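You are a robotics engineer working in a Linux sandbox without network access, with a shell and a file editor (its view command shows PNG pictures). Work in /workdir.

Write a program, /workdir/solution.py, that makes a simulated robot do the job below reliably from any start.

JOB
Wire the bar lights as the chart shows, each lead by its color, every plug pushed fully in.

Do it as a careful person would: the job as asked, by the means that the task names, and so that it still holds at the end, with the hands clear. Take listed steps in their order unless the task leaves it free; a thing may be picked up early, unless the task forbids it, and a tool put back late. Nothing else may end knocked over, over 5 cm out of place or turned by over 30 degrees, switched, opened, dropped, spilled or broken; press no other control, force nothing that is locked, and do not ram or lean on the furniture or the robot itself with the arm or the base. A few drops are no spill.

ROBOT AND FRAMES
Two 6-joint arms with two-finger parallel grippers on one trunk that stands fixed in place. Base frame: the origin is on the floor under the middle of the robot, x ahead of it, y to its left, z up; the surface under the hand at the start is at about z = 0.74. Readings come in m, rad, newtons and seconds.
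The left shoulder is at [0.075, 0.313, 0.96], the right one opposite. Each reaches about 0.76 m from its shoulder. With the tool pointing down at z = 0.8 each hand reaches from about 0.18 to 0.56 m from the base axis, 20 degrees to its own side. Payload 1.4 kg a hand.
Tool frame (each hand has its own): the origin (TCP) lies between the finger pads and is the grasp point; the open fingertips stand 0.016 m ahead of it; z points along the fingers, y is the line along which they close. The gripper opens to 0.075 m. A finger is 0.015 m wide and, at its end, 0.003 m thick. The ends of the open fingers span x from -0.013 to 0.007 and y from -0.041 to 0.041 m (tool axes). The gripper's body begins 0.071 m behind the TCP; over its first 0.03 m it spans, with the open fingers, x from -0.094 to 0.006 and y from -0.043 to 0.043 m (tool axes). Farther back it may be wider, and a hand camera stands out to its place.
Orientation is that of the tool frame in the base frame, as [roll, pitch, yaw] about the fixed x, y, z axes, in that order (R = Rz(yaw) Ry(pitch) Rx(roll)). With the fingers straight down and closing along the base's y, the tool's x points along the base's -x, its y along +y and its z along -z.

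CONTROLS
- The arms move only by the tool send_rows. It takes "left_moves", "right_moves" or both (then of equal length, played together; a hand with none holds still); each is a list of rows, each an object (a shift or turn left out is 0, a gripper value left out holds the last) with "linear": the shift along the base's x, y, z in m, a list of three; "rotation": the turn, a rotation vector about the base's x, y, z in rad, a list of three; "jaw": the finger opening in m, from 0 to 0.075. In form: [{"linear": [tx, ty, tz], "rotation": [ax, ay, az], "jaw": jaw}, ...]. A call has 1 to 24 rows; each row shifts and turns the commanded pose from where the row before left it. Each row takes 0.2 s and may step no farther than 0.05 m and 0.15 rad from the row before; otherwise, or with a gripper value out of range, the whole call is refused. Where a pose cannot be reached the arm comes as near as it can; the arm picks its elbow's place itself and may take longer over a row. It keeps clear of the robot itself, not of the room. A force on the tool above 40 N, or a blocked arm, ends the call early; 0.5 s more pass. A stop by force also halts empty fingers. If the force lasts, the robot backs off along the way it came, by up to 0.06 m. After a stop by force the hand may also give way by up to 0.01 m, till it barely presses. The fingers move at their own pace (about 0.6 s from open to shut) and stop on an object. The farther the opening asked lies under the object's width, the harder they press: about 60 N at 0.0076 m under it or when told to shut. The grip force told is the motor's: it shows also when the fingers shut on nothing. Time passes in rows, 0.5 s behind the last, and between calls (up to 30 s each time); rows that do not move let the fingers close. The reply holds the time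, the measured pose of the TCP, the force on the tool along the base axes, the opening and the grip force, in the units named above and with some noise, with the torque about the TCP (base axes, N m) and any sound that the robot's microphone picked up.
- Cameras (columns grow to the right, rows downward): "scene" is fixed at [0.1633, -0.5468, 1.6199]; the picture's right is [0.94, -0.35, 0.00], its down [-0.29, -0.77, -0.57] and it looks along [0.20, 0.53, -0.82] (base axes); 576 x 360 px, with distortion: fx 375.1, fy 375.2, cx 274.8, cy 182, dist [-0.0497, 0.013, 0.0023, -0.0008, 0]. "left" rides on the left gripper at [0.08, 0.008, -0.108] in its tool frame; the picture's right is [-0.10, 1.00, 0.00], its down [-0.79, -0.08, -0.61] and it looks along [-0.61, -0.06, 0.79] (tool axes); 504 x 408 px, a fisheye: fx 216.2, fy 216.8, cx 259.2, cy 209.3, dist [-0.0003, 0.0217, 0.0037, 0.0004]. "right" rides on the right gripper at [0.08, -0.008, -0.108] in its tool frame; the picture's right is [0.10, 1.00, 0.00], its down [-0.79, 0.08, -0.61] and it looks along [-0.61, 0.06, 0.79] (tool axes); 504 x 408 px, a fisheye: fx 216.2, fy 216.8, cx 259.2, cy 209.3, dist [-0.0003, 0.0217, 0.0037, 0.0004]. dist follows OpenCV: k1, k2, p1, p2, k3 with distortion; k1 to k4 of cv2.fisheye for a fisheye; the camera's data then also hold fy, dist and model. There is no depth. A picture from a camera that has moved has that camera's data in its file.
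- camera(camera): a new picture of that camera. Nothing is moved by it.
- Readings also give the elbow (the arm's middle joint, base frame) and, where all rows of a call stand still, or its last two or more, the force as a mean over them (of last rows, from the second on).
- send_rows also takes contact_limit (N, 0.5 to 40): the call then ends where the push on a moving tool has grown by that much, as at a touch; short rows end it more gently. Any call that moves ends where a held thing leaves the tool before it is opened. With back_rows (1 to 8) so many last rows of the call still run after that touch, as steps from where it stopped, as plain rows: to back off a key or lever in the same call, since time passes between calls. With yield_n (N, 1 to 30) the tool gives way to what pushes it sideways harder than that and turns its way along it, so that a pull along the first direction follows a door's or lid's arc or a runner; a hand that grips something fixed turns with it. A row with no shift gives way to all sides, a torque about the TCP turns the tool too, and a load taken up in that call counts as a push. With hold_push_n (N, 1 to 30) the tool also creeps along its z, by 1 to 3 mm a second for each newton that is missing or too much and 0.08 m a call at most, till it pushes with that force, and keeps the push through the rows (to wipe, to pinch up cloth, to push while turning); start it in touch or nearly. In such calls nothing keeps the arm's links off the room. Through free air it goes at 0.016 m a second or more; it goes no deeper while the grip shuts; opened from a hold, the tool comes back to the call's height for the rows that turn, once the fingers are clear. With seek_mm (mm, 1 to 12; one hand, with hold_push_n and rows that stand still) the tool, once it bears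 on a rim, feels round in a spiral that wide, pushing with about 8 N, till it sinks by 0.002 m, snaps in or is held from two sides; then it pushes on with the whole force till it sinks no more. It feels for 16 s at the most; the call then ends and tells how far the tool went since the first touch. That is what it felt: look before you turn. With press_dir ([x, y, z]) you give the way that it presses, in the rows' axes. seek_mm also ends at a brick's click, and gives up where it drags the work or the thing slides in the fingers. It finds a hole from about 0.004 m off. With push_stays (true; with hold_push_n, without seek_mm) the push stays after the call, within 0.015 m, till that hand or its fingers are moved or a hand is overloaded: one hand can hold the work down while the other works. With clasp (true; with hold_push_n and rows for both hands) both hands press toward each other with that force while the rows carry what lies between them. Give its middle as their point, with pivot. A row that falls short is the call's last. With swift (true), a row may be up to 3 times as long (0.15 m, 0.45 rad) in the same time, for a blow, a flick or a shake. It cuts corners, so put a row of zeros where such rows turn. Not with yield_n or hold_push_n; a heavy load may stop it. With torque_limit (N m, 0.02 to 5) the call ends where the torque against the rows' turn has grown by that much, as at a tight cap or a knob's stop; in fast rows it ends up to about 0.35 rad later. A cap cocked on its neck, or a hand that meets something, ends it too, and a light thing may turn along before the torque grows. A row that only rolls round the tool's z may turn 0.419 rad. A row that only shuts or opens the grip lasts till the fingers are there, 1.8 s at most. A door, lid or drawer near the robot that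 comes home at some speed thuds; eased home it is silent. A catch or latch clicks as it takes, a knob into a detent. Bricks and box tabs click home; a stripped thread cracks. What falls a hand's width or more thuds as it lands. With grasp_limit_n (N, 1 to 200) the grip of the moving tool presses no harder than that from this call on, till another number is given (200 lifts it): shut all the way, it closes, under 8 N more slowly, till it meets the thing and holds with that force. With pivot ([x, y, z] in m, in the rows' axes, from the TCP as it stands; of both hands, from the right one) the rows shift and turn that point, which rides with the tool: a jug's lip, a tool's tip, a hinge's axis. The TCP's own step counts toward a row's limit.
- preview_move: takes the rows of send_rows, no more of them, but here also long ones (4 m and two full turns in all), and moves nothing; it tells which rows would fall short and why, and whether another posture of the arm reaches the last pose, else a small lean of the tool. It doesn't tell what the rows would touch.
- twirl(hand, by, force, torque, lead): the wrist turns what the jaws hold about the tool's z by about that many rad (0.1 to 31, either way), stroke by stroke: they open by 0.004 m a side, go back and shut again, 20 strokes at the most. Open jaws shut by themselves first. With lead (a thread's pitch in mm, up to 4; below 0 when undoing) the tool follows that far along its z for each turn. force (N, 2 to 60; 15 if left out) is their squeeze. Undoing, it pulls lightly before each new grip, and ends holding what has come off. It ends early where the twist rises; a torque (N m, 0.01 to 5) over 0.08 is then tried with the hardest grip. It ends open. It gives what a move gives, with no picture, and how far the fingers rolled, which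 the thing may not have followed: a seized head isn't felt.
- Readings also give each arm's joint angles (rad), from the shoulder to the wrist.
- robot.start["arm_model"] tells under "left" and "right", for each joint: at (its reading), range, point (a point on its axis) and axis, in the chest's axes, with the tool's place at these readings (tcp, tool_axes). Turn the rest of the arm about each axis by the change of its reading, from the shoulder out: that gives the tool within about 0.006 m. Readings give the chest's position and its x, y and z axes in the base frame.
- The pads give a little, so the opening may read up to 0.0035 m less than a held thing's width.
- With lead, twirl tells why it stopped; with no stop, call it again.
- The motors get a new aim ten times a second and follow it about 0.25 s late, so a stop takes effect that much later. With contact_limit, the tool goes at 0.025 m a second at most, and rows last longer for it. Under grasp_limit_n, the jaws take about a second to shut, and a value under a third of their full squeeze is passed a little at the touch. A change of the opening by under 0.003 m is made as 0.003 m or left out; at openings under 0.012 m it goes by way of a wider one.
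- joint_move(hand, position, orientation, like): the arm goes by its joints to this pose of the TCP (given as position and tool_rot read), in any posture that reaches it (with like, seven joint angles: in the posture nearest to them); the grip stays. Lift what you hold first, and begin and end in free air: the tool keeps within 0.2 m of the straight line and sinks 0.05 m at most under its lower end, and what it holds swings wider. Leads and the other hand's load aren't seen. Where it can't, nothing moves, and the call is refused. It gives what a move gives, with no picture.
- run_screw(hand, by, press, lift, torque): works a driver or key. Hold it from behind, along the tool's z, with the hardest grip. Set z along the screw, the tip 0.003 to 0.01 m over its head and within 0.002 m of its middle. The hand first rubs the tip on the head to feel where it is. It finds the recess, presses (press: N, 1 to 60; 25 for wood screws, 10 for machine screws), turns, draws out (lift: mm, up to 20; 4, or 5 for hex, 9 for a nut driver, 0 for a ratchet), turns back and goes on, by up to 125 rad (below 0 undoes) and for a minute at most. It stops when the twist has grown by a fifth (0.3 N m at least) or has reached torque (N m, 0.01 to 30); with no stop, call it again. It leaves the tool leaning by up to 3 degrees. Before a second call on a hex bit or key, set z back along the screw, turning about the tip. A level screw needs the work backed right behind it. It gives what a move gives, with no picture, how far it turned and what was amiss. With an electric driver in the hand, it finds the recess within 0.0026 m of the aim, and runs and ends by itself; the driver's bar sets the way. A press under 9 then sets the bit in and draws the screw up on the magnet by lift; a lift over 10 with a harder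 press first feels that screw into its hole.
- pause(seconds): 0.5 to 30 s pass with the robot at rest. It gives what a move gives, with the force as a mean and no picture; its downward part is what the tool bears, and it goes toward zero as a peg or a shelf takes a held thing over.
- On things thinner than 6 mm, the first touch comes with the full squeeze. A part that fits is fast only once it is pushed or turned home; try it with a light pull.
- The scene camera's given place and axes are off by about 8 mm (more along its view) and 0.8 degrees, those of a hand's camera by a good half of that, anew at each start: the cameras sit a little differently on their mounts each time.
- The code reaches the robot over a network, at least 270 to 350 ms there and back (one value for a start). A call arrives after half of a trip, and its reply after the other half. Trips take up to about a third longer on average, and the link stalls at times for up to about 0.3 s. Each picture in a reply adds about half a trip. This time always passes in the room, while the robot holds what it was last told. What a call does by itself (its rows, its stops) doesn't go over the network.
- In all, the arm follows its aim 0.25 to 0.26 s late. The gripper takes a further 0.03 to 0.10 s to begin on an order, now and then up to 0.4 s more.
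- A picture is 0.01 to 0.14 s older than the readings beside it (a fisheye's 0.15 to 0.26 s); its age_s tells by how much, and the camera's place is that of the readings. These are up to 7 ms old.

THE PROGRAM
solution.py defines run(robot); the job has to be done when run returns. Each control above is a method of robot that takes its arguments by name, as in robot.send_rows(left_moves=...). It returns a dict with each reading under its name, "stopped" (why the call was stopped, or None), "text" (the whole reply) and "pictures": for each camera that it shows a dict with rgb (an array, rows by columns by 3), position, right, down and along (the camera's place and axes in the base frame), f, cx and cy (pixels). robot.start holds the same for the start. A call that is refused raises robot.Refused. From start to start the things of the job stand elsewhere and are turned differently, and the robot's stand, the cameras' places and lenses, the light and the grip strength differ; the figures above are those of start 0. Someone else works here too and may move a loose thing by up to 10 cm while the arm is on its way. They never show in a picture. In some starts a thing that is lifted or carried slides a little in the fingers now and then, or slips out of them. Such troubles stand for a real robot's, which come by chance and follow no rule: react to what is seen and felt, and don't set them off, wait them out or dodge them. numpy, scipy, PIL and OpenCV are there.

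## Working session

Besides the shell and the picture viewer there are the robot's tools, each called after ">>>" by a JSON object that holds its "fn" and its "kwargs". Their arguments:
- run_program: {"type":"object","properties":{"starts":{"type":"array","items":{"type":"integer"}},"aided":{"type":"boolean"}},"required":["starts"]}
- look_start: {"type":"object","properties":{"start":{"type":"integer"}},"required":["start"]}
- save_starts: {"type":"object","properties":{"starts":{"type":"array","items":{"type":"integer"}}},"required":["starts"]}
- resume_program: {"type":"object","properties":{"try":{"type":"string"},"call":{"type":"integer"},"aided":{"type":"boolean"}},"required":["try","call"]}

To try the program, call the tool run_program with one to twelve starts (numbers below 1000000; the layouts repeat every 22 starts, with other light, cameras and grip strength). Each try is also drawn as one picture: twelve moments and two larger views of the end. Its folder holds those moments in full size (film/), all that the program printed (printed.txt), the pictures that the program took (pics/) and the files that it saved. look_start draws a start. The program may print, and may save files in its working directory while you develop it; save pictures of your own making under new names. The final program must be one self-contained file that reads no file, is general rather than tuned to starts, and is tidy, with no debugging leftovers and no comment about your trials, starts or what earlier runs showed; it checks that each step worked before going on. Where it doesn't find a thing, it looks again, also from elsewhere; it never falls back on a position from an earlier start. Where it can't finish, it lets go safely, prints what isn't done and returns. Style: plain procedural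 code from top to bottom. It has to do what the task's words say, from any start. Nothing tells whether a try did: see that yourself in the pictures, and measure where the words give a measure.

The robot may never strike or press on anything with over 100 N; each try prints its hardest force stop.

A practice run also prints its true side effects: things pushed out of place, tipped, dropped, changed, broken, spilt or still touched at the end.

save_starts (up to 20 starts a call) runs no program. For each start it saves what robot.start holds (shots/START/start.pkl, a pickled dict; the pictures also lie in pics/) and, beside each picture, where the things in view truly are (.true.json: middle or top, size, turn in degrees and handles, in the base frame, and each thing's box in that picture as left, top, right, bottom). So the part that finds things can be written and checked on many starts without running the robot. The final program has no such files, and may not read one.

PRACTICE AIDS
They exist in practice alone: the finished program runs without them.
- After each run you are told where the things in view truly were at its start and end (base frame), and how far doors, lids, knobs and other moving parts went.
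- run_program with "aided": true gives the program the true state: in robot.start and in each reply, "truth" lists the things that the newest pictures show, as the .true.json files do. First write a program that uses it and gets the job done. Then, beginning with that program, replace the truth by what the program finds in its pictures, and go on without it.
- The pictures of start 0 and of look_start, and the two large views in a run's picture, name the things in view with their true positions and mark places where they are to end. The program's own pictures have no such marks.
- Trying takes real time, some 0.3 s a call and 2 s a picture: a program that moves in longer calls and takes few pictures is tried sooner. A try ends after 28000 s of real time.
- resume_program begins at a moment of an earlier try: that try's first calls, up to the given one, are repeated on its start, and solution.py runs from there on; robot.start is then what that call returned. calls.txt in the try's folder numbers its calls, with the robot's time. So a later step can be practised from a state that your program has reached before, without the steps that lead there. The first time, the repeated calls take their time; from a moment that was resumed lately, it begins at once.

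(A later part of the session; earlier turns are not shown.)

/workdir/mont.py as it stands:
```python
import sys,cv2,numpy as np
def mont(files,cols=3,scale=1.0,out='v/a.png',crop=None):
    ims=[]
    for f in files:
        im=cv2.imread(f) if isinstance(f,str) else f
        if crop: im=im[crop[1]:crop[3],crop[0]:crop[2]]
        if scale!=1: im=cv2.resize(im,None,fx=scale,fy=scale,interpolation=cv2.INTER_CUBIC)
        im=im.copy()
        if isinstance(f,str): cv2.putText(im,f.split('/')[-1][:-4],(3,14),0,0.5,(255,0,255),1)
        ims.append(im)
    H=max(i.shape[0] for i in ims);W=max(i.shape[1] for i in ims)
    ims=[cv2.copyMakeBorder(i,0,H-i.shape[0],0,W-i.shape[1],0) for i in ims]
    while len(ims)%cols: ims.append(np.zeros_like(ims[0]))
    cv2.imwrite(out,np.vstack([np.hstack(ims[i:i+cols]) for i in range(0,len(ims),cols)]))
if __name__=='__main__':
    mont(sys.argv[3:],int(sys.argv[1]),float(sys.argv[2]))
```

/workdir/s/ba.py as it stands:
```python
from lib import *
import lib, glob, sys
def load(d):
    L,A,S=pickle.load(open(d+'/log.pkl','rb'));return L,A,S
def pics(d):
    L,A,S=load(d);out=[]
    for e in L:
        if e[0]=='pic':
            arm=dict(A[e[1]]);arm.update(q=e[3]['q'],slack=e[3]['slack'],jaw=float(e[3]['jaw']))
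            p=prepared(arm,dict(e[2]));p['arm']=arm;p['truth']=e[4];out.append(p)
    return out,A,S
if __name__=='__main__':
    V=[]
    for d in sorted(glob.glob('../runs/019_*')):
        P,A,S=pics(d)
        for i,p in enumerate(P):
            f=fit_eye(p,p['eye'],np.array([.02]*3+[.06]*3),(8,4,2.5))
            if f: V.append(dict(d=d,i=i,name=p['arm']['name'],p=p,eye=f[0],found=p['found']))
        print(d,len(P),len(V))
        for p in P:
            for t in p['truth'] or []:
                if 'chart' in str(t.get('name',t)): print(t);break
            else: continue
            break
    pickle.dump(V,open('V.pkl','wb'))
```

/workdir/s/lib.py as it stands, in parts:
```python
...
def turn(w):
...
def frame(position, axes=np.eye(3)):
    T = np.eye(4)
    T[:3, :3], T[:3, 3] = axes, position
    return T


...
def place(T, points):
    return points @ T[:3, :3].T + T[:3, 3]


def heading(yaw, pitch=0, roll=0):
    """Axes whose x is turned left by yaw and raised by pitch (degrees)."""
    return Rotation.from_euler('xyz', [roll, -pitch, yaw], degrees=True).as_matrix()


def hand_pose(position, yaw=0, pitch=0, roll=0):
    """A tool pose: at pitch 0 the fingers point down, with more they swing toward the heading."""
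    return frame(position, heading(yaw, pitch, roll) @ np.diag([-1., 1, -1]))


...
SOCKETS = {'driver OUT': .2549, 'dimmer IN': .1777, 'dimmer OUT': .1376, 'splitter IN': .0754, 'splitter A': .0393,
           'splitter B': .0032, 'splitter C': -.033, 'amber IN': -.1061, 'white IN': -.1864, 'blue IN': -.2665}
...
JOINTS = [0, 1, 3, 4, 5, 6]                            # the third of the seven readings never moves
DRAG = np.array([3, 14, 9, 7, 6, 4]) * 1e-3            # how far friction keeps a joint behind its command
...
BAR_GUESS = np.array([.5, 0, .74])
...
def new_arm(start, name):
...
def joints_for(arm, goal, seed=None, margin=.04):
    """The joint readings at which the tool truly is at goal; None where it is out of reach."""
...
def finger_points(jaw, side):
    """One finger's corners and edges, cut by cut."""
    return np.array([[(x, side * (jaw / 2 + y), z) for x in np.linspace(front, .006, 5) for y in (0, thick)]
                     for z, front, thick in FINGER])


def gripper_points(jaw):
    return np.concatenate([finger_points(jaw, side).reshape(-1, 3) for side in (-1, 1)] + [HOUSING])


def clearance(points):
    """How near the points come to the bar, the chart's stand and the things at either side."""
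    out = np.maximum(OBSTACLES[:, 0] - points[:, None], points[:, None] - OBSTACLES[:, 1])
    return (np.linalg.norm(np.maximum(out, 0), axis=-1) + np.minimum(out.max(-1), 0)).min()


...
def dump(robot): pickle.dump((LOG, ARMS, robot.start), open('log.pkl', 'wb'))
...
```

```bash
cd /workdir/s; cat > t3.py <<'E'
from ba import *
np.set_printoptions(precision=1,formatter={'float':lambda v:'%5.1f'%v})
R=pickle.load(open('../runs/020_start15/servo.pkl','rb'))[1]
c0=R[0][0]
for c,q,r in R[:42]: print('%.1f'%r['time'],(c-c0)*1e3,(q-c0)*1e3,(np.array(r['right_joint angles'])[JOINTS]-c0)*1e3)
E
python3 t3.py
```

```text
108.2 [  0.0   0.0   0.0   0.0   0.0   0.0] [ -3.2 -14.6  -9.0   7.5  -6.1  -4.2] [ -2.5 -16.5  -9.3   6.7  -6.0  -4.8]
109.3 [  0.0   0.0   0.0   0.0   0.0   0.0] [ -3.1 -14.7  -8.4   7.1  -6.0  -4.1] [ -2.5 -16.5  -7.3   6.7  -6.0  -4.8]
110.4 [  0.0   0.0   0.0   0.0   0.0   0.0] [ -3.1 -14.4  -8.3   6.7  -6.0  -4.1] [ -2.5 -16.5  -7.3   6.7  -6.0  -4.8]
111.5 [  0.0   0.0   0.0   0.0   0.0   0.0] [ -2.9 -14.5  -7.8   6.3  -6.0  -4.0] [ -2.5 -14.5  -7.3   6.7  -6.0  -4.8]
113.0 [  0.0 -28.0   0.0  -7.0 -12.0   0.0] [ -2.8 -16.4  -5.8  -2.1  -6.2  -0.8] [ -2.5 -16.5  -7.3  -2.3  -7.0  -1.8]
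114.3 [  0.0 -28.0   4.5 -10.5  -6.0   0.0] [ -2.4 -15.2  -3.3  -4.9  -6.7  -0.2] [ -2.5 -16.5  -3.3  -3.3  -6.0  -1.8]
115.6 [  0.0 -28.0   4.5 -10.5   6.0   0.0] [ -2.9 -16.9  -0.4  -5.9  -0.0   1.2] [ -2.5 -17.5  -0.3  -5.3  -0.0   0.2]
117.1 [ -9.0  14.0   4.5  -3.5   6.0  -8.0] [ -5.2  -3.7   8.3 -15.3   3.6   0.7] [ -5.5  -5.5   8.7 -14.3   3.0   0.2]
118.2 [ -9.0  14.0   4.5  -3.5   6.0  -8.0] [ -5.1  -3.7   8.8 -15.8   3.7   0.8] [ -5.5  -3.5   8.7 -14.3   3.0   0.2]
119.3 [ -9.0  14.0   4.5  -3.5   6.0  -8.0] [ -5.6  -3.4   8.0 -14.5   3.0   0.6] [ -5.5  -3.5   8.7 -14.3   3.0  -1.8]
120.6 [ -9.0  14.0 -13.5  -3.5   6.0   0.0] [ -7.0   1.4  -3.6 -11.0   7.8   1.2] [ -7.5   1.5  -3.3 -10.3   7.0   0.2]
121.9 [ -3.0  14.0 -13.5  -3.5   6.0   0.0] [ -3.9   1.5  -3.7 -10.6   8.3   2.2] [ -5.5   1.5  -3.3 -10.3   7.0   0.2]
123.3 [ -3.0  42.0 -13.5  -3.5   6.0   0.0] [ -4.8  26.7  -3.2 -11.1   7.5   0.8] [ -5.5  27.5  -3.3  -9.3   7.0   0.2]
124.6 [  3.0  42.0 -13.5  17.5   6.0   0.0] [  0.1  27.4  -4.4   5.1   8.6   1.0] [ -0.5  25.5  -3.3   4.7   7.0  -1.8]
125.9 [ -3.0  28.0 -13.5  17.5   6.0  -4.0] [ -4.5  27.8  -4.7   5.6   5.7  -1.2] [ -3.5  27.5  -5.3   6.7   7.0  -1.8]
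127.4 [ -3.0 -14.0  -9.0  17.5   6.0   4.0] [ -4.7   0.0  -6.5   8.9   6.3   2.8] [ -5.5  -0.5  -5.3   8.7   7.0   2.2]
128.8 [ -3.0 -14.0  -9.0  17.5  -6.0  -4.0] [ -5.0  -1.3  -5.2   8.3   0.8   2.3] [ -5.5  -2.5  -5.3   8.7   1.0   2.2]
130.1 [ -3.0 -14.0  -9.0   3.5   0.0  -4.0] [ -5.7  -1.0  -6.0   4.9   0.1   0.6] [ -5.5  -2.5  -5.3   4.7   1.0   0.2]
131.2 [ -3.0 -14.0  -9.0   3.5   0.0  -4.0] [ -5.7  -1.2  -6.2   5.2   0.1   0.6] [ -5.5  -2.5  -5.3   4.7   1.0   0.2]
132.3 [ -3.0 -14.0  -9.0   3.5   0.0  -4.0] [ -5.9  -1.2  -6.7   5.7   0.0   0.5] [ -5.5  -2.5  -5.3   4.7   1.0   0.2]
133.6 [ -3.0 -14.0  -9.0  -3.5   0.0  -4.0] [ -2.0  -2.8  -3.3   2.1   3.1   1.7] [ -2.5  -2.5  -5.3   4.7   3.0   2.2]
135.1 [-12.0  28.0  -9.0 -17.5  -3.0  -4.0] [ -6.4  13.2  -6.4 -25.4   4.1   2.0] [ -7.5  11.5  -5.3 -24.3   3.0   2.2]
136.4 [ -6.0  -0.0  18.0 -17.5  -3.0  -4.0] [ -4.8  11.5  12.6 -26.4   4.1   1.4] [ -5.5  10.5  13.7 -26.3   3.0   2.2]
137.9 [ -3.0  28.0  18.0  -3.5   0.0  -4.0] [ -1.6  13.7  14.2 -18.6   4.0   1.0] [ -2.5  13.5  13.7 -17.3   5.0   0.2]
139.3 [ -3.0  28.0  18.0  -3.5   0.0  -4.0] [ -1.6  13.9  14.3 -18.9   4.0   1.0] [ -2.5  13.5  13.7 -17.3   5.0   0.2]
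140.6 [ -4.5  28.0  18.0  -3.5   0.0   0.0] [ -2.5  13.5  15.6 -20.0   3.6   0.1] [ -2.5  13.5  13.7 -17.3   5.0   0.2]
141.9 [  4.5  28.0  22.5  17.5   0.0  12.0] [ -1.2  15.6  19.0   2.6   3.6   6.3] [ -2.5  15.5  16.7   4.7   3.0   7.2]
143.1 [ -4.5  28.0  22.5  17.5  -3.0  14.0] [ -2.9  16.2  18.1   4.7   4.4   9.7] [ -3.5  15.5  16.7   4.7   3.0   9.2]
144.2 [ -4.5  28.0  22.5  17.5  -3.0  14.0] [ -3.3  16.9  17.2   6.0   4.2  10.5] [ -3.5  15.5  16.7   4.7   3.0   9.2]
145.4 [ -4.5  28.0  22.5  17.5  -3.0  14.0] [ -3.1  16.9  17.7   5.6   4.2  10.6] [ -3.5  15.5  16.7   4.7   3.0   9.2]
146.7 [ -4.5  28.0  18.0  17.5  15.0  14.0] [ -3.6  17.2  15.9   7.9  12.1   9.7] [ -3.5  15.5  16.7   6.7  14.0   9.2]
148.0 [ -3.0  28.0  22.5  -3.5  15.0  18.0] [ -3.7  16.1  18.5   2.3  12.9  12.2] [ -3.5  17.5  16.7   1.7  12.0  12.2]
149.3 [  0.0  28.0  22.5  -3.5  -3.0  18.0] [ -1.2  16.6  20.1  -3.0   9.0  13.5] [ -2.5  15.5  18.7  -2.3  10.0  12.2]
150.7 [  0.0  28.0   4.5  -3.5   9.0  18.0] [ -2.2  16.5  13.0  -3.8   9.6  15.2] [ -2.5  15.5  13.7  -3.3  10.0  16.2]
152.0 [ -6.0  28.0  -0.0   0.0   9.0  16.0] [ -4.0  16.7  15.0  -6.2  10.9  17.0] [ -5.5  17.5  13.7  -3.3  10.0  16.2]
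153.3 [ -6.0  28.0  -0.0  -7.0   9.0   4.0] [ -3.7  17.8  12.1  -3.5  10.9  10.5] [ -3.5  17.5  11.7  -3.3  10.0  11.2]
154.6 [  3.0  28.0  -0.0  -3.5  15.0  16.0] [  0.3  17.4  12.3  -4.9  16.2  13.8] [ -0.5  17.5  11.7  -3.3  15.0  14.2]
155.9 [  3.0  28.0   9.0  -3.5  12.0  16.0] [ -0.6  16.9  11.7  -5.1  14.1  12.6] [ -0.5  17.5  10.7  -3.3  15.0  14.2]
157.0 [  3.0  28.0   9.0  -3.5  12.0  16.0] [ -0.6  16.9  11.7  -5.1  14.1  12.6] [ -0.5  17.5  10.7  -3.3  15.0  14.2]
158.1 [  3.0  28.0   9.0  -3.5  12.0  16.0] [ -0.6  16.9  11.7  -5.1  14.1  12.6] [ -0.5  17.5  10.7  -3.3  15.0  14.2]
159.4 [ -3.0  21.0   9.0  -3.5  12.0  16.0] [ -1.7  16.8  12.3  -6.9  15.7  17.5] [ -2.5  17.5  11.7  -5.3  15.0  18.2]
160.7 [ -6.0  21.0   9.0  -3.5  12.0  14.0] [ -4.2  16.8  12.3  -7.0  15.5  17.2] [ -3.5  17.5  11.7  -5.3  15.0  18.2]
```

```bash
cd /workdir/s; cat > t3.py <<'E'
from ba import *
np.set_printoptions(precision=1,formatter={'float':lambda v:'%5.1f'%v})
for d in('020_start1','020_start15'):
  for R in pickle.load(open(f'../runs/{d}/servo.pkl','rb')):
    c=np.array([r[0] for r in R])*1e3;q=np.array([r[1] for r in R])*1e3;o=[]
    for j in range(6):
        s=least_squares(lambda x:np.clip(q[:-1,j],c[1:,j]-x[0],c[1:,j]+x[1])-q[1:,j],[DRAG[j]*500,DRAG[j]*500])
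        o.append('D%4.1f b%4.1f s%3.1f'%(s.x.mean(),(s.x[0]-s.x[1])/2,s.fun.std()))
    print(*o,sep=' | ')
E
python3 t3.py
```

```text
D 2.9 b-0.6 s1.0 | D16.6 b 0.5 s1.6 | D 8.2 b 6.3 s2.3 | D 9.6 b-5.0 s3.2 | D 6.1 b 0.5 s1.3 | D 6.0 b-1.5 s1.3
D 3.5 b-1.4 s1.9 | D15.0 b 0.8 s1.4 | D 6.6 b 6.4 s1.9 | D10.0 b 6.2 s2.9 | D 9.4 b-1.8 s1.6 | D 4.3 b-1.8 s1.5
D 3.3 b-2.6 s1.3 | D15.6 b-0.5 s1.1 | D 8.7 b-2.1 s1.9 | D10.3 b 9.1 s3.4 | D 7.6 b-1.8 s1.7 | D 5.6 b-2.6 s1.7
D 2.8 b 0.0 s1.3 | D15.4 b 0.9 s1.3 | D 7.2 b-2.8 s2.1 | D 8.8 b 5.4 s2.8 | D 6.7 b-3.7 s1.6 | D 5.5 b-2.3 s1.3
```

```bash
cd /workdir/s; cat > t4.py <<'E'
from ba import *
sys.path.insert(0,'..');from mont import mont
P,A,S=pics('../runs/'+sys.argv[1])
mont([p['rgb'][...,::-1] for p in P[-6:]],3,1.2,'../v/a.png')
print([t for t in P[-1]['truth'] if 'plug' in t['name']][:2])
E
python3 t4.py 019_start4
```

```text
[{'name': 'black plug', 'centre': [0.296, 0.212, 0.746], 'size': [0.012, 0.012, 0.046], 'yaw': 52.0, 'tilt': 90, 'foot_top_z': [0.74, 0.752]}, {'name': 'black plug', 'centre': [0.401, -0.157, 0.746], 'size': [0.012, 0.012, 0.046], 'yaw': -69.0, 'tilt': 89, 'foot_top_z': [0.74, 0.753]}]
```

View /workdir/v/a.png

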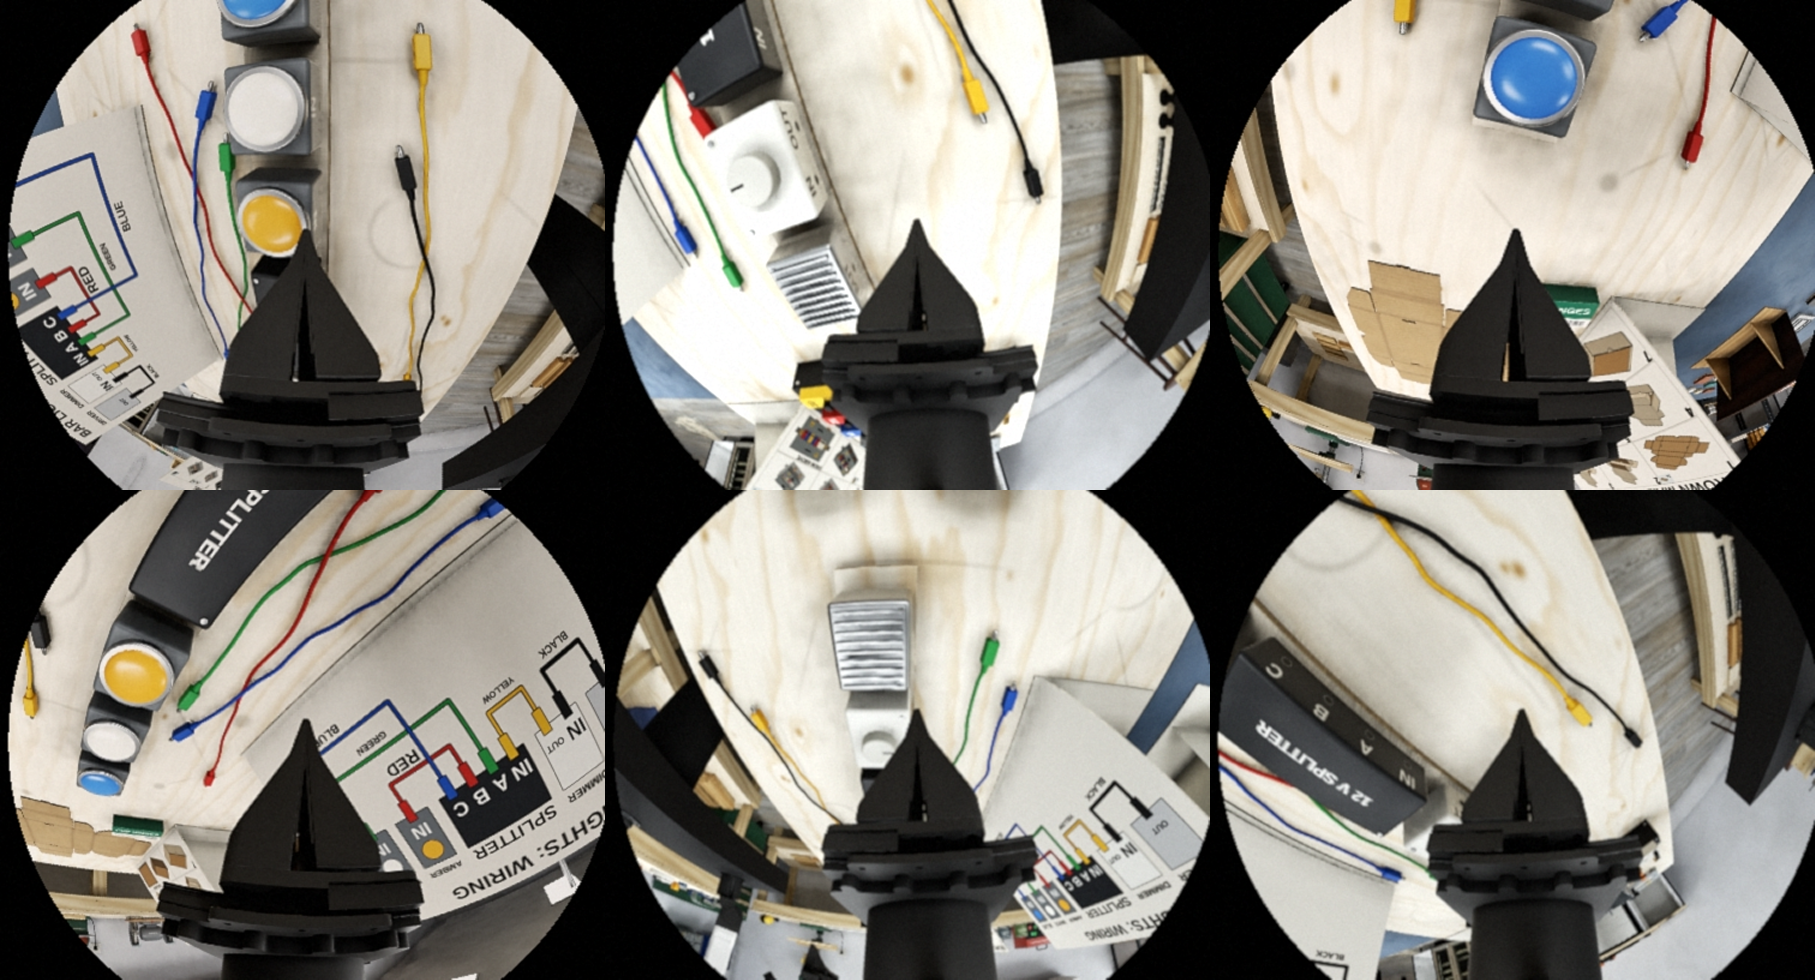

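```bash
cd /workdir/s; cat > t5.py <<'E'
from ba import *
import json
np.set_printoptions(precision=3)
known={'019_start1':(.465,-.02),'019_start2':(.515,.03),'019_start4':(.465,-.02),'019_start5':(.465,-.02),'019_start9':(.465,.03),'019_start15':(.515,-.02)}
things={}
for d,b in known.items():
    L,A,S=load('../runs/'+d)
    for e in L:
        if e[0]=='pic':
            for t in e[4] or []:
                if 'plug' in t['name'] or 'lead' in t['name']: continue
                things.setdefault(t['name'],{})[d]=(tuple(np.round(np.array(t['centre'])-[*b,.74],3)),t['size'],t['yaw'])
for k,v in things.items():
    c=np.array([a[0] for a in v.values()]);print(k,len(v),np.median(c,0),np.ptp(c,axis=0),*list(v.values())[0][1:])
ref={k:np.median([a[0] for a in v.values()],0) for k,v in things.items()}
LAY={}
for s in range(22):
    T={}
    for f in glob.glob(f'../shots/{s}/pics/*.true.json')+glob.glob(f'../shots/{s+22}/pics/*.true.json'):
        j=json.load(open(f));j=j if isinstance(j,list) else j.get('things',j)
        for t in j: T[t['name'],tuple(np.round(t['centre'],2))]=t
    b=[np.array(t['centre'])-ref[t['name']] for t in T.values() if t['name'] in ref]
    P={}
    for t in T.values():
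        if 'plug' in t['name']: P.setdefault(t['name'][:-5],[]).append(t['centre'])
    LAY[s]=(np.median(b,0) if b else None,P);print(s,LAY[s][0],sum(map(len,P.values())),end='; ')
pickle.dump(LAY,open('lay.pkl','wb'))
E
python3 t5.py
```

```text
Traceback (most recent call last):
  File "/workdir/s/t5.py", line 12, in <module>
    things.setdefault(t['name'],{})[d]=(tuple(np.round(np.array(t['centre'])-[*b,.74],3)),t['size'],t['yaw'])
                                                                                          ~^^^^^^^^
KeyError: 'size'
```

```bash
cd /workdir/s; sed -i "s/t\['size'\],t\['yaw'\]/t.get('size'),t.get('yaw')/; s/if 'plug' in t\['name'\] or 'lead' in t\['name'\]: continue/if 'plug' in t['name'] or 'lead' in t['name'] or 'centre' not in t: continue/; s/for t in j: T/for t in [t for t in j if 'centre' in t]: T/" t5.py; python3 t5.py
```

```text
brown mailer left front ear 6 [-0.138 -0.573  0.001] [0. 0. 0.] None None
red breaker 6 [-0.005  0.4    0.034] [0. 0. 0.] [0.024, 0.072, 0.069] -90.0
wiring chart 6 [0.279 0.    0.133] [0.005 0.006 0.   ] [0.42, 0.192, 0.265] -90.0
main breaker 6 [-0.115  0.49   0.034] [0. 0. 0.] [0.05, 0.072, 0.069] -90.0
thumb nut 2 [-0.08   0.59   0.016] [0. 0. 0.] [0.024, 0.024, 0.033] -90.0
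brown mailer left inner wall 6 [-0.062 -0.509  0.001] [0. 0. 0.] None None
yellow breaker 5 [0.105 0.4   0.034] [0. 0. 0.] [0.024, 0.072, 0.069] -90.0
hinge carton 6 [ 0.12  -0.49   0.013] [0. 0. 0.] [0.1, 0.05, 0.026] 6.0
blue breaker 3 [-0.005  0.51   0.034] [0. 0. 0.] [0.024, 0.072, 0.069] -90.0
brown mailer left wall top 2 [-0.062 -0.537  0.001] [0. 0. 0.] None None
0 [0.465 0.08  0.74 ] 10; 1 [ 0.465 -0.02   0.74 ] 10; 2 [0.515 0.03  0.74 ] 10; 3 [ 0.465 -0.02   0.74 ] 10; 4 [ 0.465 -0.02   0.74 ] 10; 5 [ 0.465 -0.02   0.74 ] 10; 6 [0.465 0.08  0.74 ] 10; 7 [ 0.465 -0.02   0.74 ] 10; 8 [ 0.465 -0.02   0.74 ] 10; 9 [0.465 0.03  0.74 ] 10; 10 [ 0.465 -0.12   0.74 ] 10; 11 [0.515 0.03  0.74 ] 10; 12 [ 0.465 -0.02   0.74 ] 10; 13 [0.515 0.03  0.74 ] 10; 14 [0.515 0.03  0.74 ] 10; 15 [ 0.515 -0.02   0.74 ] 10; 16 [ 0.465 -0.02   0.74 ] 10; 17 [ 0.465 -0.02   0.74 ] 10; 18 [ 0.465 -0.02   0.74 ] 8; 19 [ 0.465 -0.02   0.74 ] 10; 20 [ 0.465 -0.02   0.74 ] 10; 21 [ 0.465 -0.12   0.74 ] 9; 
```

```bash
cd /workdir/s; cat > t6.py <<'E'
from ba import *
LAY=pickle.load(open('lay.pkl','rb'))
S=pickle.load(open('../shots/0/start.pkl','rb'))
arms=[new_arm(S,n) for n in('left','right')]
def grasp(P,back,pitch,roll,jaw=.024):
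    H=frame([0,0,0],P[:3,:3]@turn(np.radians(roll)*X))@hand_pose([0,0,0],180*back,pitch)
    H[:3,3]=place(P,np.array([-.002,0,0]))-H[:3,:3]@[.0005,0,.016]
    H[2,3]-=place(H,finger_points(jaw,1)[0])[:,2].min().clip(None,place(H,finger_points(jaw,-1)[0])[:,2].min())
    return H
for s,(b,PL) in LAY.items():
    for a in arms: a['errors'][12:15]=BAR_GUESS-b
    ins=[''.join(a['name'][0].upper() if joints_for(a,hand_pose([-.024,y,.036],0,30),margin=.1) is not None and joints_for(a,hand_pose([-.055,y,.036],0,30),margin=.1) is not None else '' for a in arms) for y in SOCKETS.values()]
    print(s,b[:2],*ins)
    for col in('black','yellow','green','red','blue'):
        ps=sorted(PL[col],key=lambda p:-p[1]);o=[]
        if len(ps)<2: ps=ps*2
        for i,p in enumerate(ps):
            d=np.array(p)-ps[1-i];yaw=np.degrees(np.arctan2(d[1],d[0])) if d.any() else 90*np.sign(p[1]-b[1])
            P=frame(np.array(p)-b,heading(yaw));t=[]
            for a in arms:
                for back in(0,1):
                    for roll,pitch in sorted(product(range(-50,51,5),(30,25,40) if not back else (0,15,30)),key=lambda r:abs(r[0])):
                        H=grasp(P,back,pitch,roll)
                        if clearance(place(H,gripper_points(.024)))>.002 and joints_for(a,H,margin=.06) is not None:
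                            t.append(a['name'][0].upper()+'fb'[back]+str(abs(roll)));break
            o.append('(%d,%d) '%tuple(P[:2,3]*1e3)+' '.join(t))
        print('   ',col[:3],' | '.join(o))
E
time python3 t6.py
```

```text
0 [0.5 0.1] L L L L LR LR LR LR LR R
    bla (-120,304) Lf0 Lb0 | (-122,-78) Lf0 Rb0
    yel (-65,216) Lf0 Lb0 Rf20 | (-44,-166) Lf0 Rb0
    gre (106,303) Lf0 Lb0 | (126,-77) Lf5 Rb10
    red (115,228) Lf0 Lb0 | (79,-148) 
    blu (153,200) Lf10 Lb10 | (152,-182) Lf25 Rb10
1 [ 0.5 -0. ] L L LR LR LR LR LR LR R R
    bla (3,340) Lf0 Lb10 | (-111,-25) Lf0 Lb15 Rb0
    yel (-146,186) Lb0 Rf0 | (-82,-190) Lf0 Rf0 Rb0
    gre (85,204) Lb0 | (85,-179) Rf0 Rb0
    red (100,84) Lb0 Rf5 | (100,-299) Rf0 Rb0
    blu (154,211) Lf15 Lb10 | (153,-172) Rf15 Rb5
2 [0.5 0. ] L L L LR LR LR LR LR R R
    bla (-158,254) Lf0 Lb0 Rf5 | (-121,-127) Lf0 Rb0
    yel (-29,144) Lf0 Lb0 Rf0 | (-108,-230) Lf0 Rb0
    gre (149,268) Lf20 Lb20 | (123,-113) Rb15
    red (69,120)  | (87,-262) 
    blu (164,191) Lf25 Lb20 | (164,-192) Rf30 Rb20
3 [ 0.5 -0. ] L L LR LR LR LR LR LR R R
    bla (-54,324) Lf0 Lb0 Rf35 | (-127,-52) Lf0 Rb0
    yel (-85,231) Lf20 Lb0 Rf0 | (-33,-149) Lf0 Rf0 Rb0
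    gre (87,206) Lb0 | (124,-176) Rf5 Rb5
    red (79,144) Lb10 | (74,-239) 
    blu (147,259) Lf5 Lb5 | (83,-103) Rb10
4 [ 0.5 -0. ] L L LR LR LR LR LR LR R R
    bla (-169,232) Lf40 Lb0 Rf0 | (-64,-136) Lf0 Rf0 Rb0
    yel (-127,152) Lb0 Rf0 | (-69,-227) Lf0 Rf0 Rb0
    gre (129,236) Lf5 Lb5 | (87,-144) Rb0
    red (81,101)  | (177,-269) Rf10 Rb10
    blu (161,183) Lf15 Lb15 | (103,-192) Rb0
5 [ 0.5 -0. ] L L LR LR LR LR LR LR R R
    bla (-75,309) Lf0 Lb0 Rf10 | (-151,-66) Lf0 Rb0
    yel (-21,123) Lf0 Lb10 Rf0 | (-146,-240) Lf0 Rf30 Rb0
    gre (171,290) Lf10 Lb10 | (128,-89) Lf25 Rb0
    red (94,101) Lb0 Rf15 | (188,-271) Rf10 Rb15
    blu (71,163)  | (151,-211) Rf10 Rb10
6 [0.5 0.1] L L L L LR LR LR LR LR R
    bla (-105,334) Lf0 Lb0 | (-18,-35) Lf20 Rb25
    yel (-12,159) Lf45 Lb45 Rf45 | (-70,-217) Lf0 Rb0
    gre (92,278) Lf0 Lb0 | (89,-105) Lf0 Rb0
    red (108,133) Lf5 Lb0 | (103,-251) Rf5 Rb0
    blu (156,236) Lf10 Lb10 | (155,-148) Lf20 Rb10
7 [ 0.5 -0. ] L L LR LR LR LR LR LR R R
    bla (-138,152) Lb0 Rf0 | (-108,-229) Lf0 Rf0 Rb0
    yel (-81,263) Lf15 Lb0 Rf0 | (-11,-113) Lf40 Rf40 Rb45
    gre (128,221) Lf10 Lb5 | (130,-162) Rf10 Rb0
    red (71,177)  | (108,-205) Rf0 Rb0
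    blu (91,225) Lf0 Lb0 | (79,-157) 
8 [ 0.5 -0. ] L L LR LR LR LR LR LR R R
    bla (-113,248) Lf0 Lb0 Rf0 | (-121,-135) Lf0 Rf30 Rb0
    yel (-71,121) Lb0 Rf0 | (-12,-258) Lf50 Rf40 Rb45
    gre (83,331) Lf0 Lb0 | (142,-47) Lf15 Rf20 Rb10
    red (85,105) Lb0 | (162,-270) Rf5 Rb10
    blu (113,236) Lf5 Lb0 | (87,-144) Rb0
9 [0.5 0. ] L L L LR LR LR LR LR R R
    bla (-104,286) Lf0 Lb0 Rf20 | (-12,-86) Lf30 Rb35
    yel (-22,135) Lb10 Rf5 | (-31,-248) Lf5 Rf0 Rb0
    gre (133,255) Lf0 Lb0 | (78,-123) 
    red (104,129) Lb0 | (141,-253) Rf10 Rb5
    blu (173,311) Lf10 Lb10 | (157,-71) Lf20 Lb40 Rb15
10 [ 0.5 -0.1] LR LR LR LR LR LR R R R R
    bla (-39,248) Lb0 Rf0 | (-18,-135) Lf25 Rf25 Rb25
    yel (-117,211) Lb0 Rf0 | (-99,-172) Lf10 Rf0 Rb0
    gre (81,185)  | (92,-194) Rf0 Rb0
    red (75,111)  | (79,-269) Rf10 Rb10
    blu (153,179) Lb15 Rf20 | (126,-203) Rf5 Rb0
11 [0.5 0. ] L L L LR LR LR LR LR R R
    bla (-66,287) Lf0 Lb0 | (-105,-94) Lf0 Rb0
    yel (-39,196) Lf0 Lb0 Rf15 | (-52,-186) Lf0 Rb0
    gre (133,216) Lf15 Lb15 | (131,-166) Rf25 Rb15
    red (101,74) Lb10 | (100,-309) Rf10 Rb5
    blu (135,293) Lf10 Lb15 | (72,-84) 
12 [ 0.5 -0. ] L L LR LR LR LR LR LR R R
    bla (-153,185) Lb0 Rf0 | (-90,-192) Lf0 Rf0 Rb0
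    yel (-43,234) Lf5 Lb0 Rf5 | (-11,-148) Lf30 Rb30
    gre (69,174)  | (70,-210) 
    red (79,106)  | (72,-274) 
    blu (106,187) Lb0 | (142,-193) Rf10 Rb5
13 [0.5 0. ] L L L LR LR LR LR LR R R
    bla (-125,266) Lf0 Lb0 Rf20 | (-107,-115) Lf0 Rb0
    yel (-182,175) Lb0 Rf0 | (-43,-178) Lf0 Rf0 Rb0
    gre (81,164)  | (70,-219) 
    red (104,67) Lb10 | (84,-315) Rb5
    blu (162,183) Lf25 Lb20 | (145,-199) Rf25 Rb15
14 [0.5 0. ] L L L LR LR LR LR LR R R
    bla (-74,223) Lf0 Lb0 Rf10 | (-158,-148) Lf0 Rb0
    yel (-126,225) Lf10 Lb0 Rf5 | (-56,-149) Lf0 Rf0 Rb0
    gre (180,266) Lf25 Lb25 | (122,-112) Rb15
    red (134,126) Lf25 Lb15 | (142,-254) Rf20 Rb15
    blu (95,189) Lb5 | (124,-192) Rf20 Rb15
15 [ 0.5 -0. ] L L L LR LR LR LR R R R
    bla (-126,157) Lb0 Rf0 | (-139,-220) Lf0 Rf0 Rb0
    yel (-24,276) Lf0 Lb5 Rf50 | (-159,-79) Lf0 Rb0
    gre (188,270) Lf30 Lb30 | (140,-110) Rb15
    red (104,101) Lb15 | (99,-282) Rf10 Rb5
    blu (118,206) Lb10 | (132,-177) Rf20 Rb15
16 [ 0.5 -0. ] L L LR LR LR LR LR LR R R
    bla (-19,183) Lf5 Lb15 Rf5 | (-109,-189) Lf0 Rb0
    yel (-25,108) Lb5 Rf5 | (-56,-273) Lf20 Rf0 Rb0
    gre (80,200) Lb5 | (127,-178) Rf5 Rb5
    red (125,112) Lf15 Lb5 Rf15 | (81,-259) Rf5 Rb10
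    blu (129,148) Lf10 Lb5 Rf20 | (71,-223) 
17 [ 0.5 -0. ] L L LR LR LR LR LR LR R R
    bla (-97,229) Lf0 Lb0 Rf0 | (-110,-153) Lf0 Rf25 Rb0
    yel (-154,164) Lb0 Rf0 | (-41,-201) Lf0 Rf0 Rb0
    gre (86,242) Lf0 Lb5 | (75,-141) 
    red (121,128) Lf15 Lb5 Rf15 | (79,-253) Rb10
    blu (156,204) Lf15 Lb10 | (160,-180) Rf15 Rb10
18 [ 0.5 -0. ] L L LR LR LR LR LR LR R R
    bla (-70,326) Lf0 Lb0 Rf25 | (-16,-52) Lf25 Rb25
    yel (-53,74) Lb0 Rf0 | (-19,-308) Rf25 Rb25
    gre (97,-142) Rf5 Rb0 | (97,-142) Rf5 Rb0
    red (83,-209) Rf5 Rb5 | (83,-209) Rf5 Rb5
    blu (122,103) Lb5 Rf15 | (117,-281) Rf0 Rb0
19 [ 0.5 -0. ] L L LR LR LR LR LR LR R R
    bla (-145,221) Lf25 Lb0 Rf0 | (-118,-160) Lf0 Rf10 Rb0
    yel (-52,238) Lf0 Lb0 Rf0 | (-75,-145) Lf0 Rf25 Rb0
    gre (104,280) Lf0 Lb0 | (76,-100) 
    red (74,174)  | (80,-193) Rb10
    blu (111,144) Lb0 Rf20 | (154,-237) Rf10 Rb10
20 [ 0.5 -0. ] L L LR LR LR LR LR LR R R
    bla (-45,341) Lf0 Lb0 | (-97,-37) Lf0 Rb0
    yel (-41,86) Lb0 Rf0 | (-10,-297) Rb45
    gre (179,305) Lf15 Lb15 | (133,-75) Lf20 Rb5
    red (103,166) Lf5 Lb0 | (94,-214) Rf0 Rb0
    blu (76,99)  | (143,-264) Rf5 Rb5
21 [ 0.5 -0.1] LR LR LR LR LR LR R R R R
    bla (-98,311) Lf10 Lb0 Rf0 | (-107,-72) Lf0 Rf15 Rb0
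    yel (-47,150) Lb0 Rf0 | (-119,-226) Lf30 Rf0 Rb0
    gre (107,209) Lb0 | (112,-174) Rf0 Rb0
    red (80,-289) Rf10 | (80,-289) Rf10
    blu (174,299) Lf15 Lb15 | (74,-71) 
real	2m17.863s
user	2m9.941s
sys	0m0.185s
```

```bash
cd /workdir/s; cat > t7.py <<'E'
from ba import *
np.set_printoptions(precision=3)
S=pickle.load(open('../shots/0/start.pkl','rb'))
a=new_arm(S,'left');print(a['range'],a['points'],a['home'][:3,3],a['at'])
a['errors'][12:15]=BAR_GUESS-[0,0,.74]
for yaw,pitch,roll in[(90,0,0),(-90,0,0),(0,0,0),(0,5,0),(0,10,0),(-90,0,-10),(-90,0,10),(-90,20,0)]:
    o=[]
    for y in(.3,.2,.1,0):
        for x in np.arange(.75,.3,-.004):
            H=frame([x,y,.016],heading(yaw)@turn(np.radians(roll)*X))@hand_pose([0,0,0],0,pitch)
            q=joints_for(a,H,margin=.01)
            if q is not None:o.append('%.3f(%.2f)'%(x,q[2]));break
    print(yaw,pitch,roll,*o)
E
python3 t7.py
```

```text
[[-2.583 -1.536  0.035 -1.536  0.035 -2.059]
 [ 3.019  2.059  3.054  1.536  3.107  2.059]] [[0.06  0.3   0.919]
 [0.075 0.313 0.96 ]
 [0.091 0.328 1.223]
 [0.279 0.495 1.221]
 [0.309 0.522 1.147]
 [0.28  0.496 1.111]] [0.236 0.497 0.98 ] [-0.729  0.081  1.74   1.314  1.574 -0.72 ]
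90 0 0 0.590(0.46) 0.590(0.41) 0.570(0.39)
-90 0 0 0.590(0.46) 0.574(0.37) 0.534(0.41) 0.470(0.24)
0 0 0 0.550(0.36) 0.538(0.47) 0.510(0.41) 0.458(0.34)
0 5 0 0.570(0.41) 0.562(0.32) 0.530(0.45) 0.478(0.39)
0 10 0 0.590(0.46) 0.582(0.39) 0.554(0.29) 0.498(0.43)
-90 0 -10 0.550(0.40) 0.530(0.48) 0.494(0.33) 0.426(0.40)
-90 0 10 0.634(0.37) 0.614(0.46) 0.578(0.28) 0.510(0.39)
-90 20 0 0.594(0.24) 0.590(0.42) 0.570(0.38) 0.526(0.44)
```

```bash
cd /workdir; python3 - <<'E'
from mont import *
mont([f'shots/{s}/pics/000_scene.png' for s in range(40)],8,.8,crop=(130,40,420,250))
E
ls shots/0/pics
```

```text
000_left.json
000_left.png
000_left.true.json
000_right.json
000_right.png
000_right.true.json
000_scene.json
000_scene.png
000_scene.true.json
```

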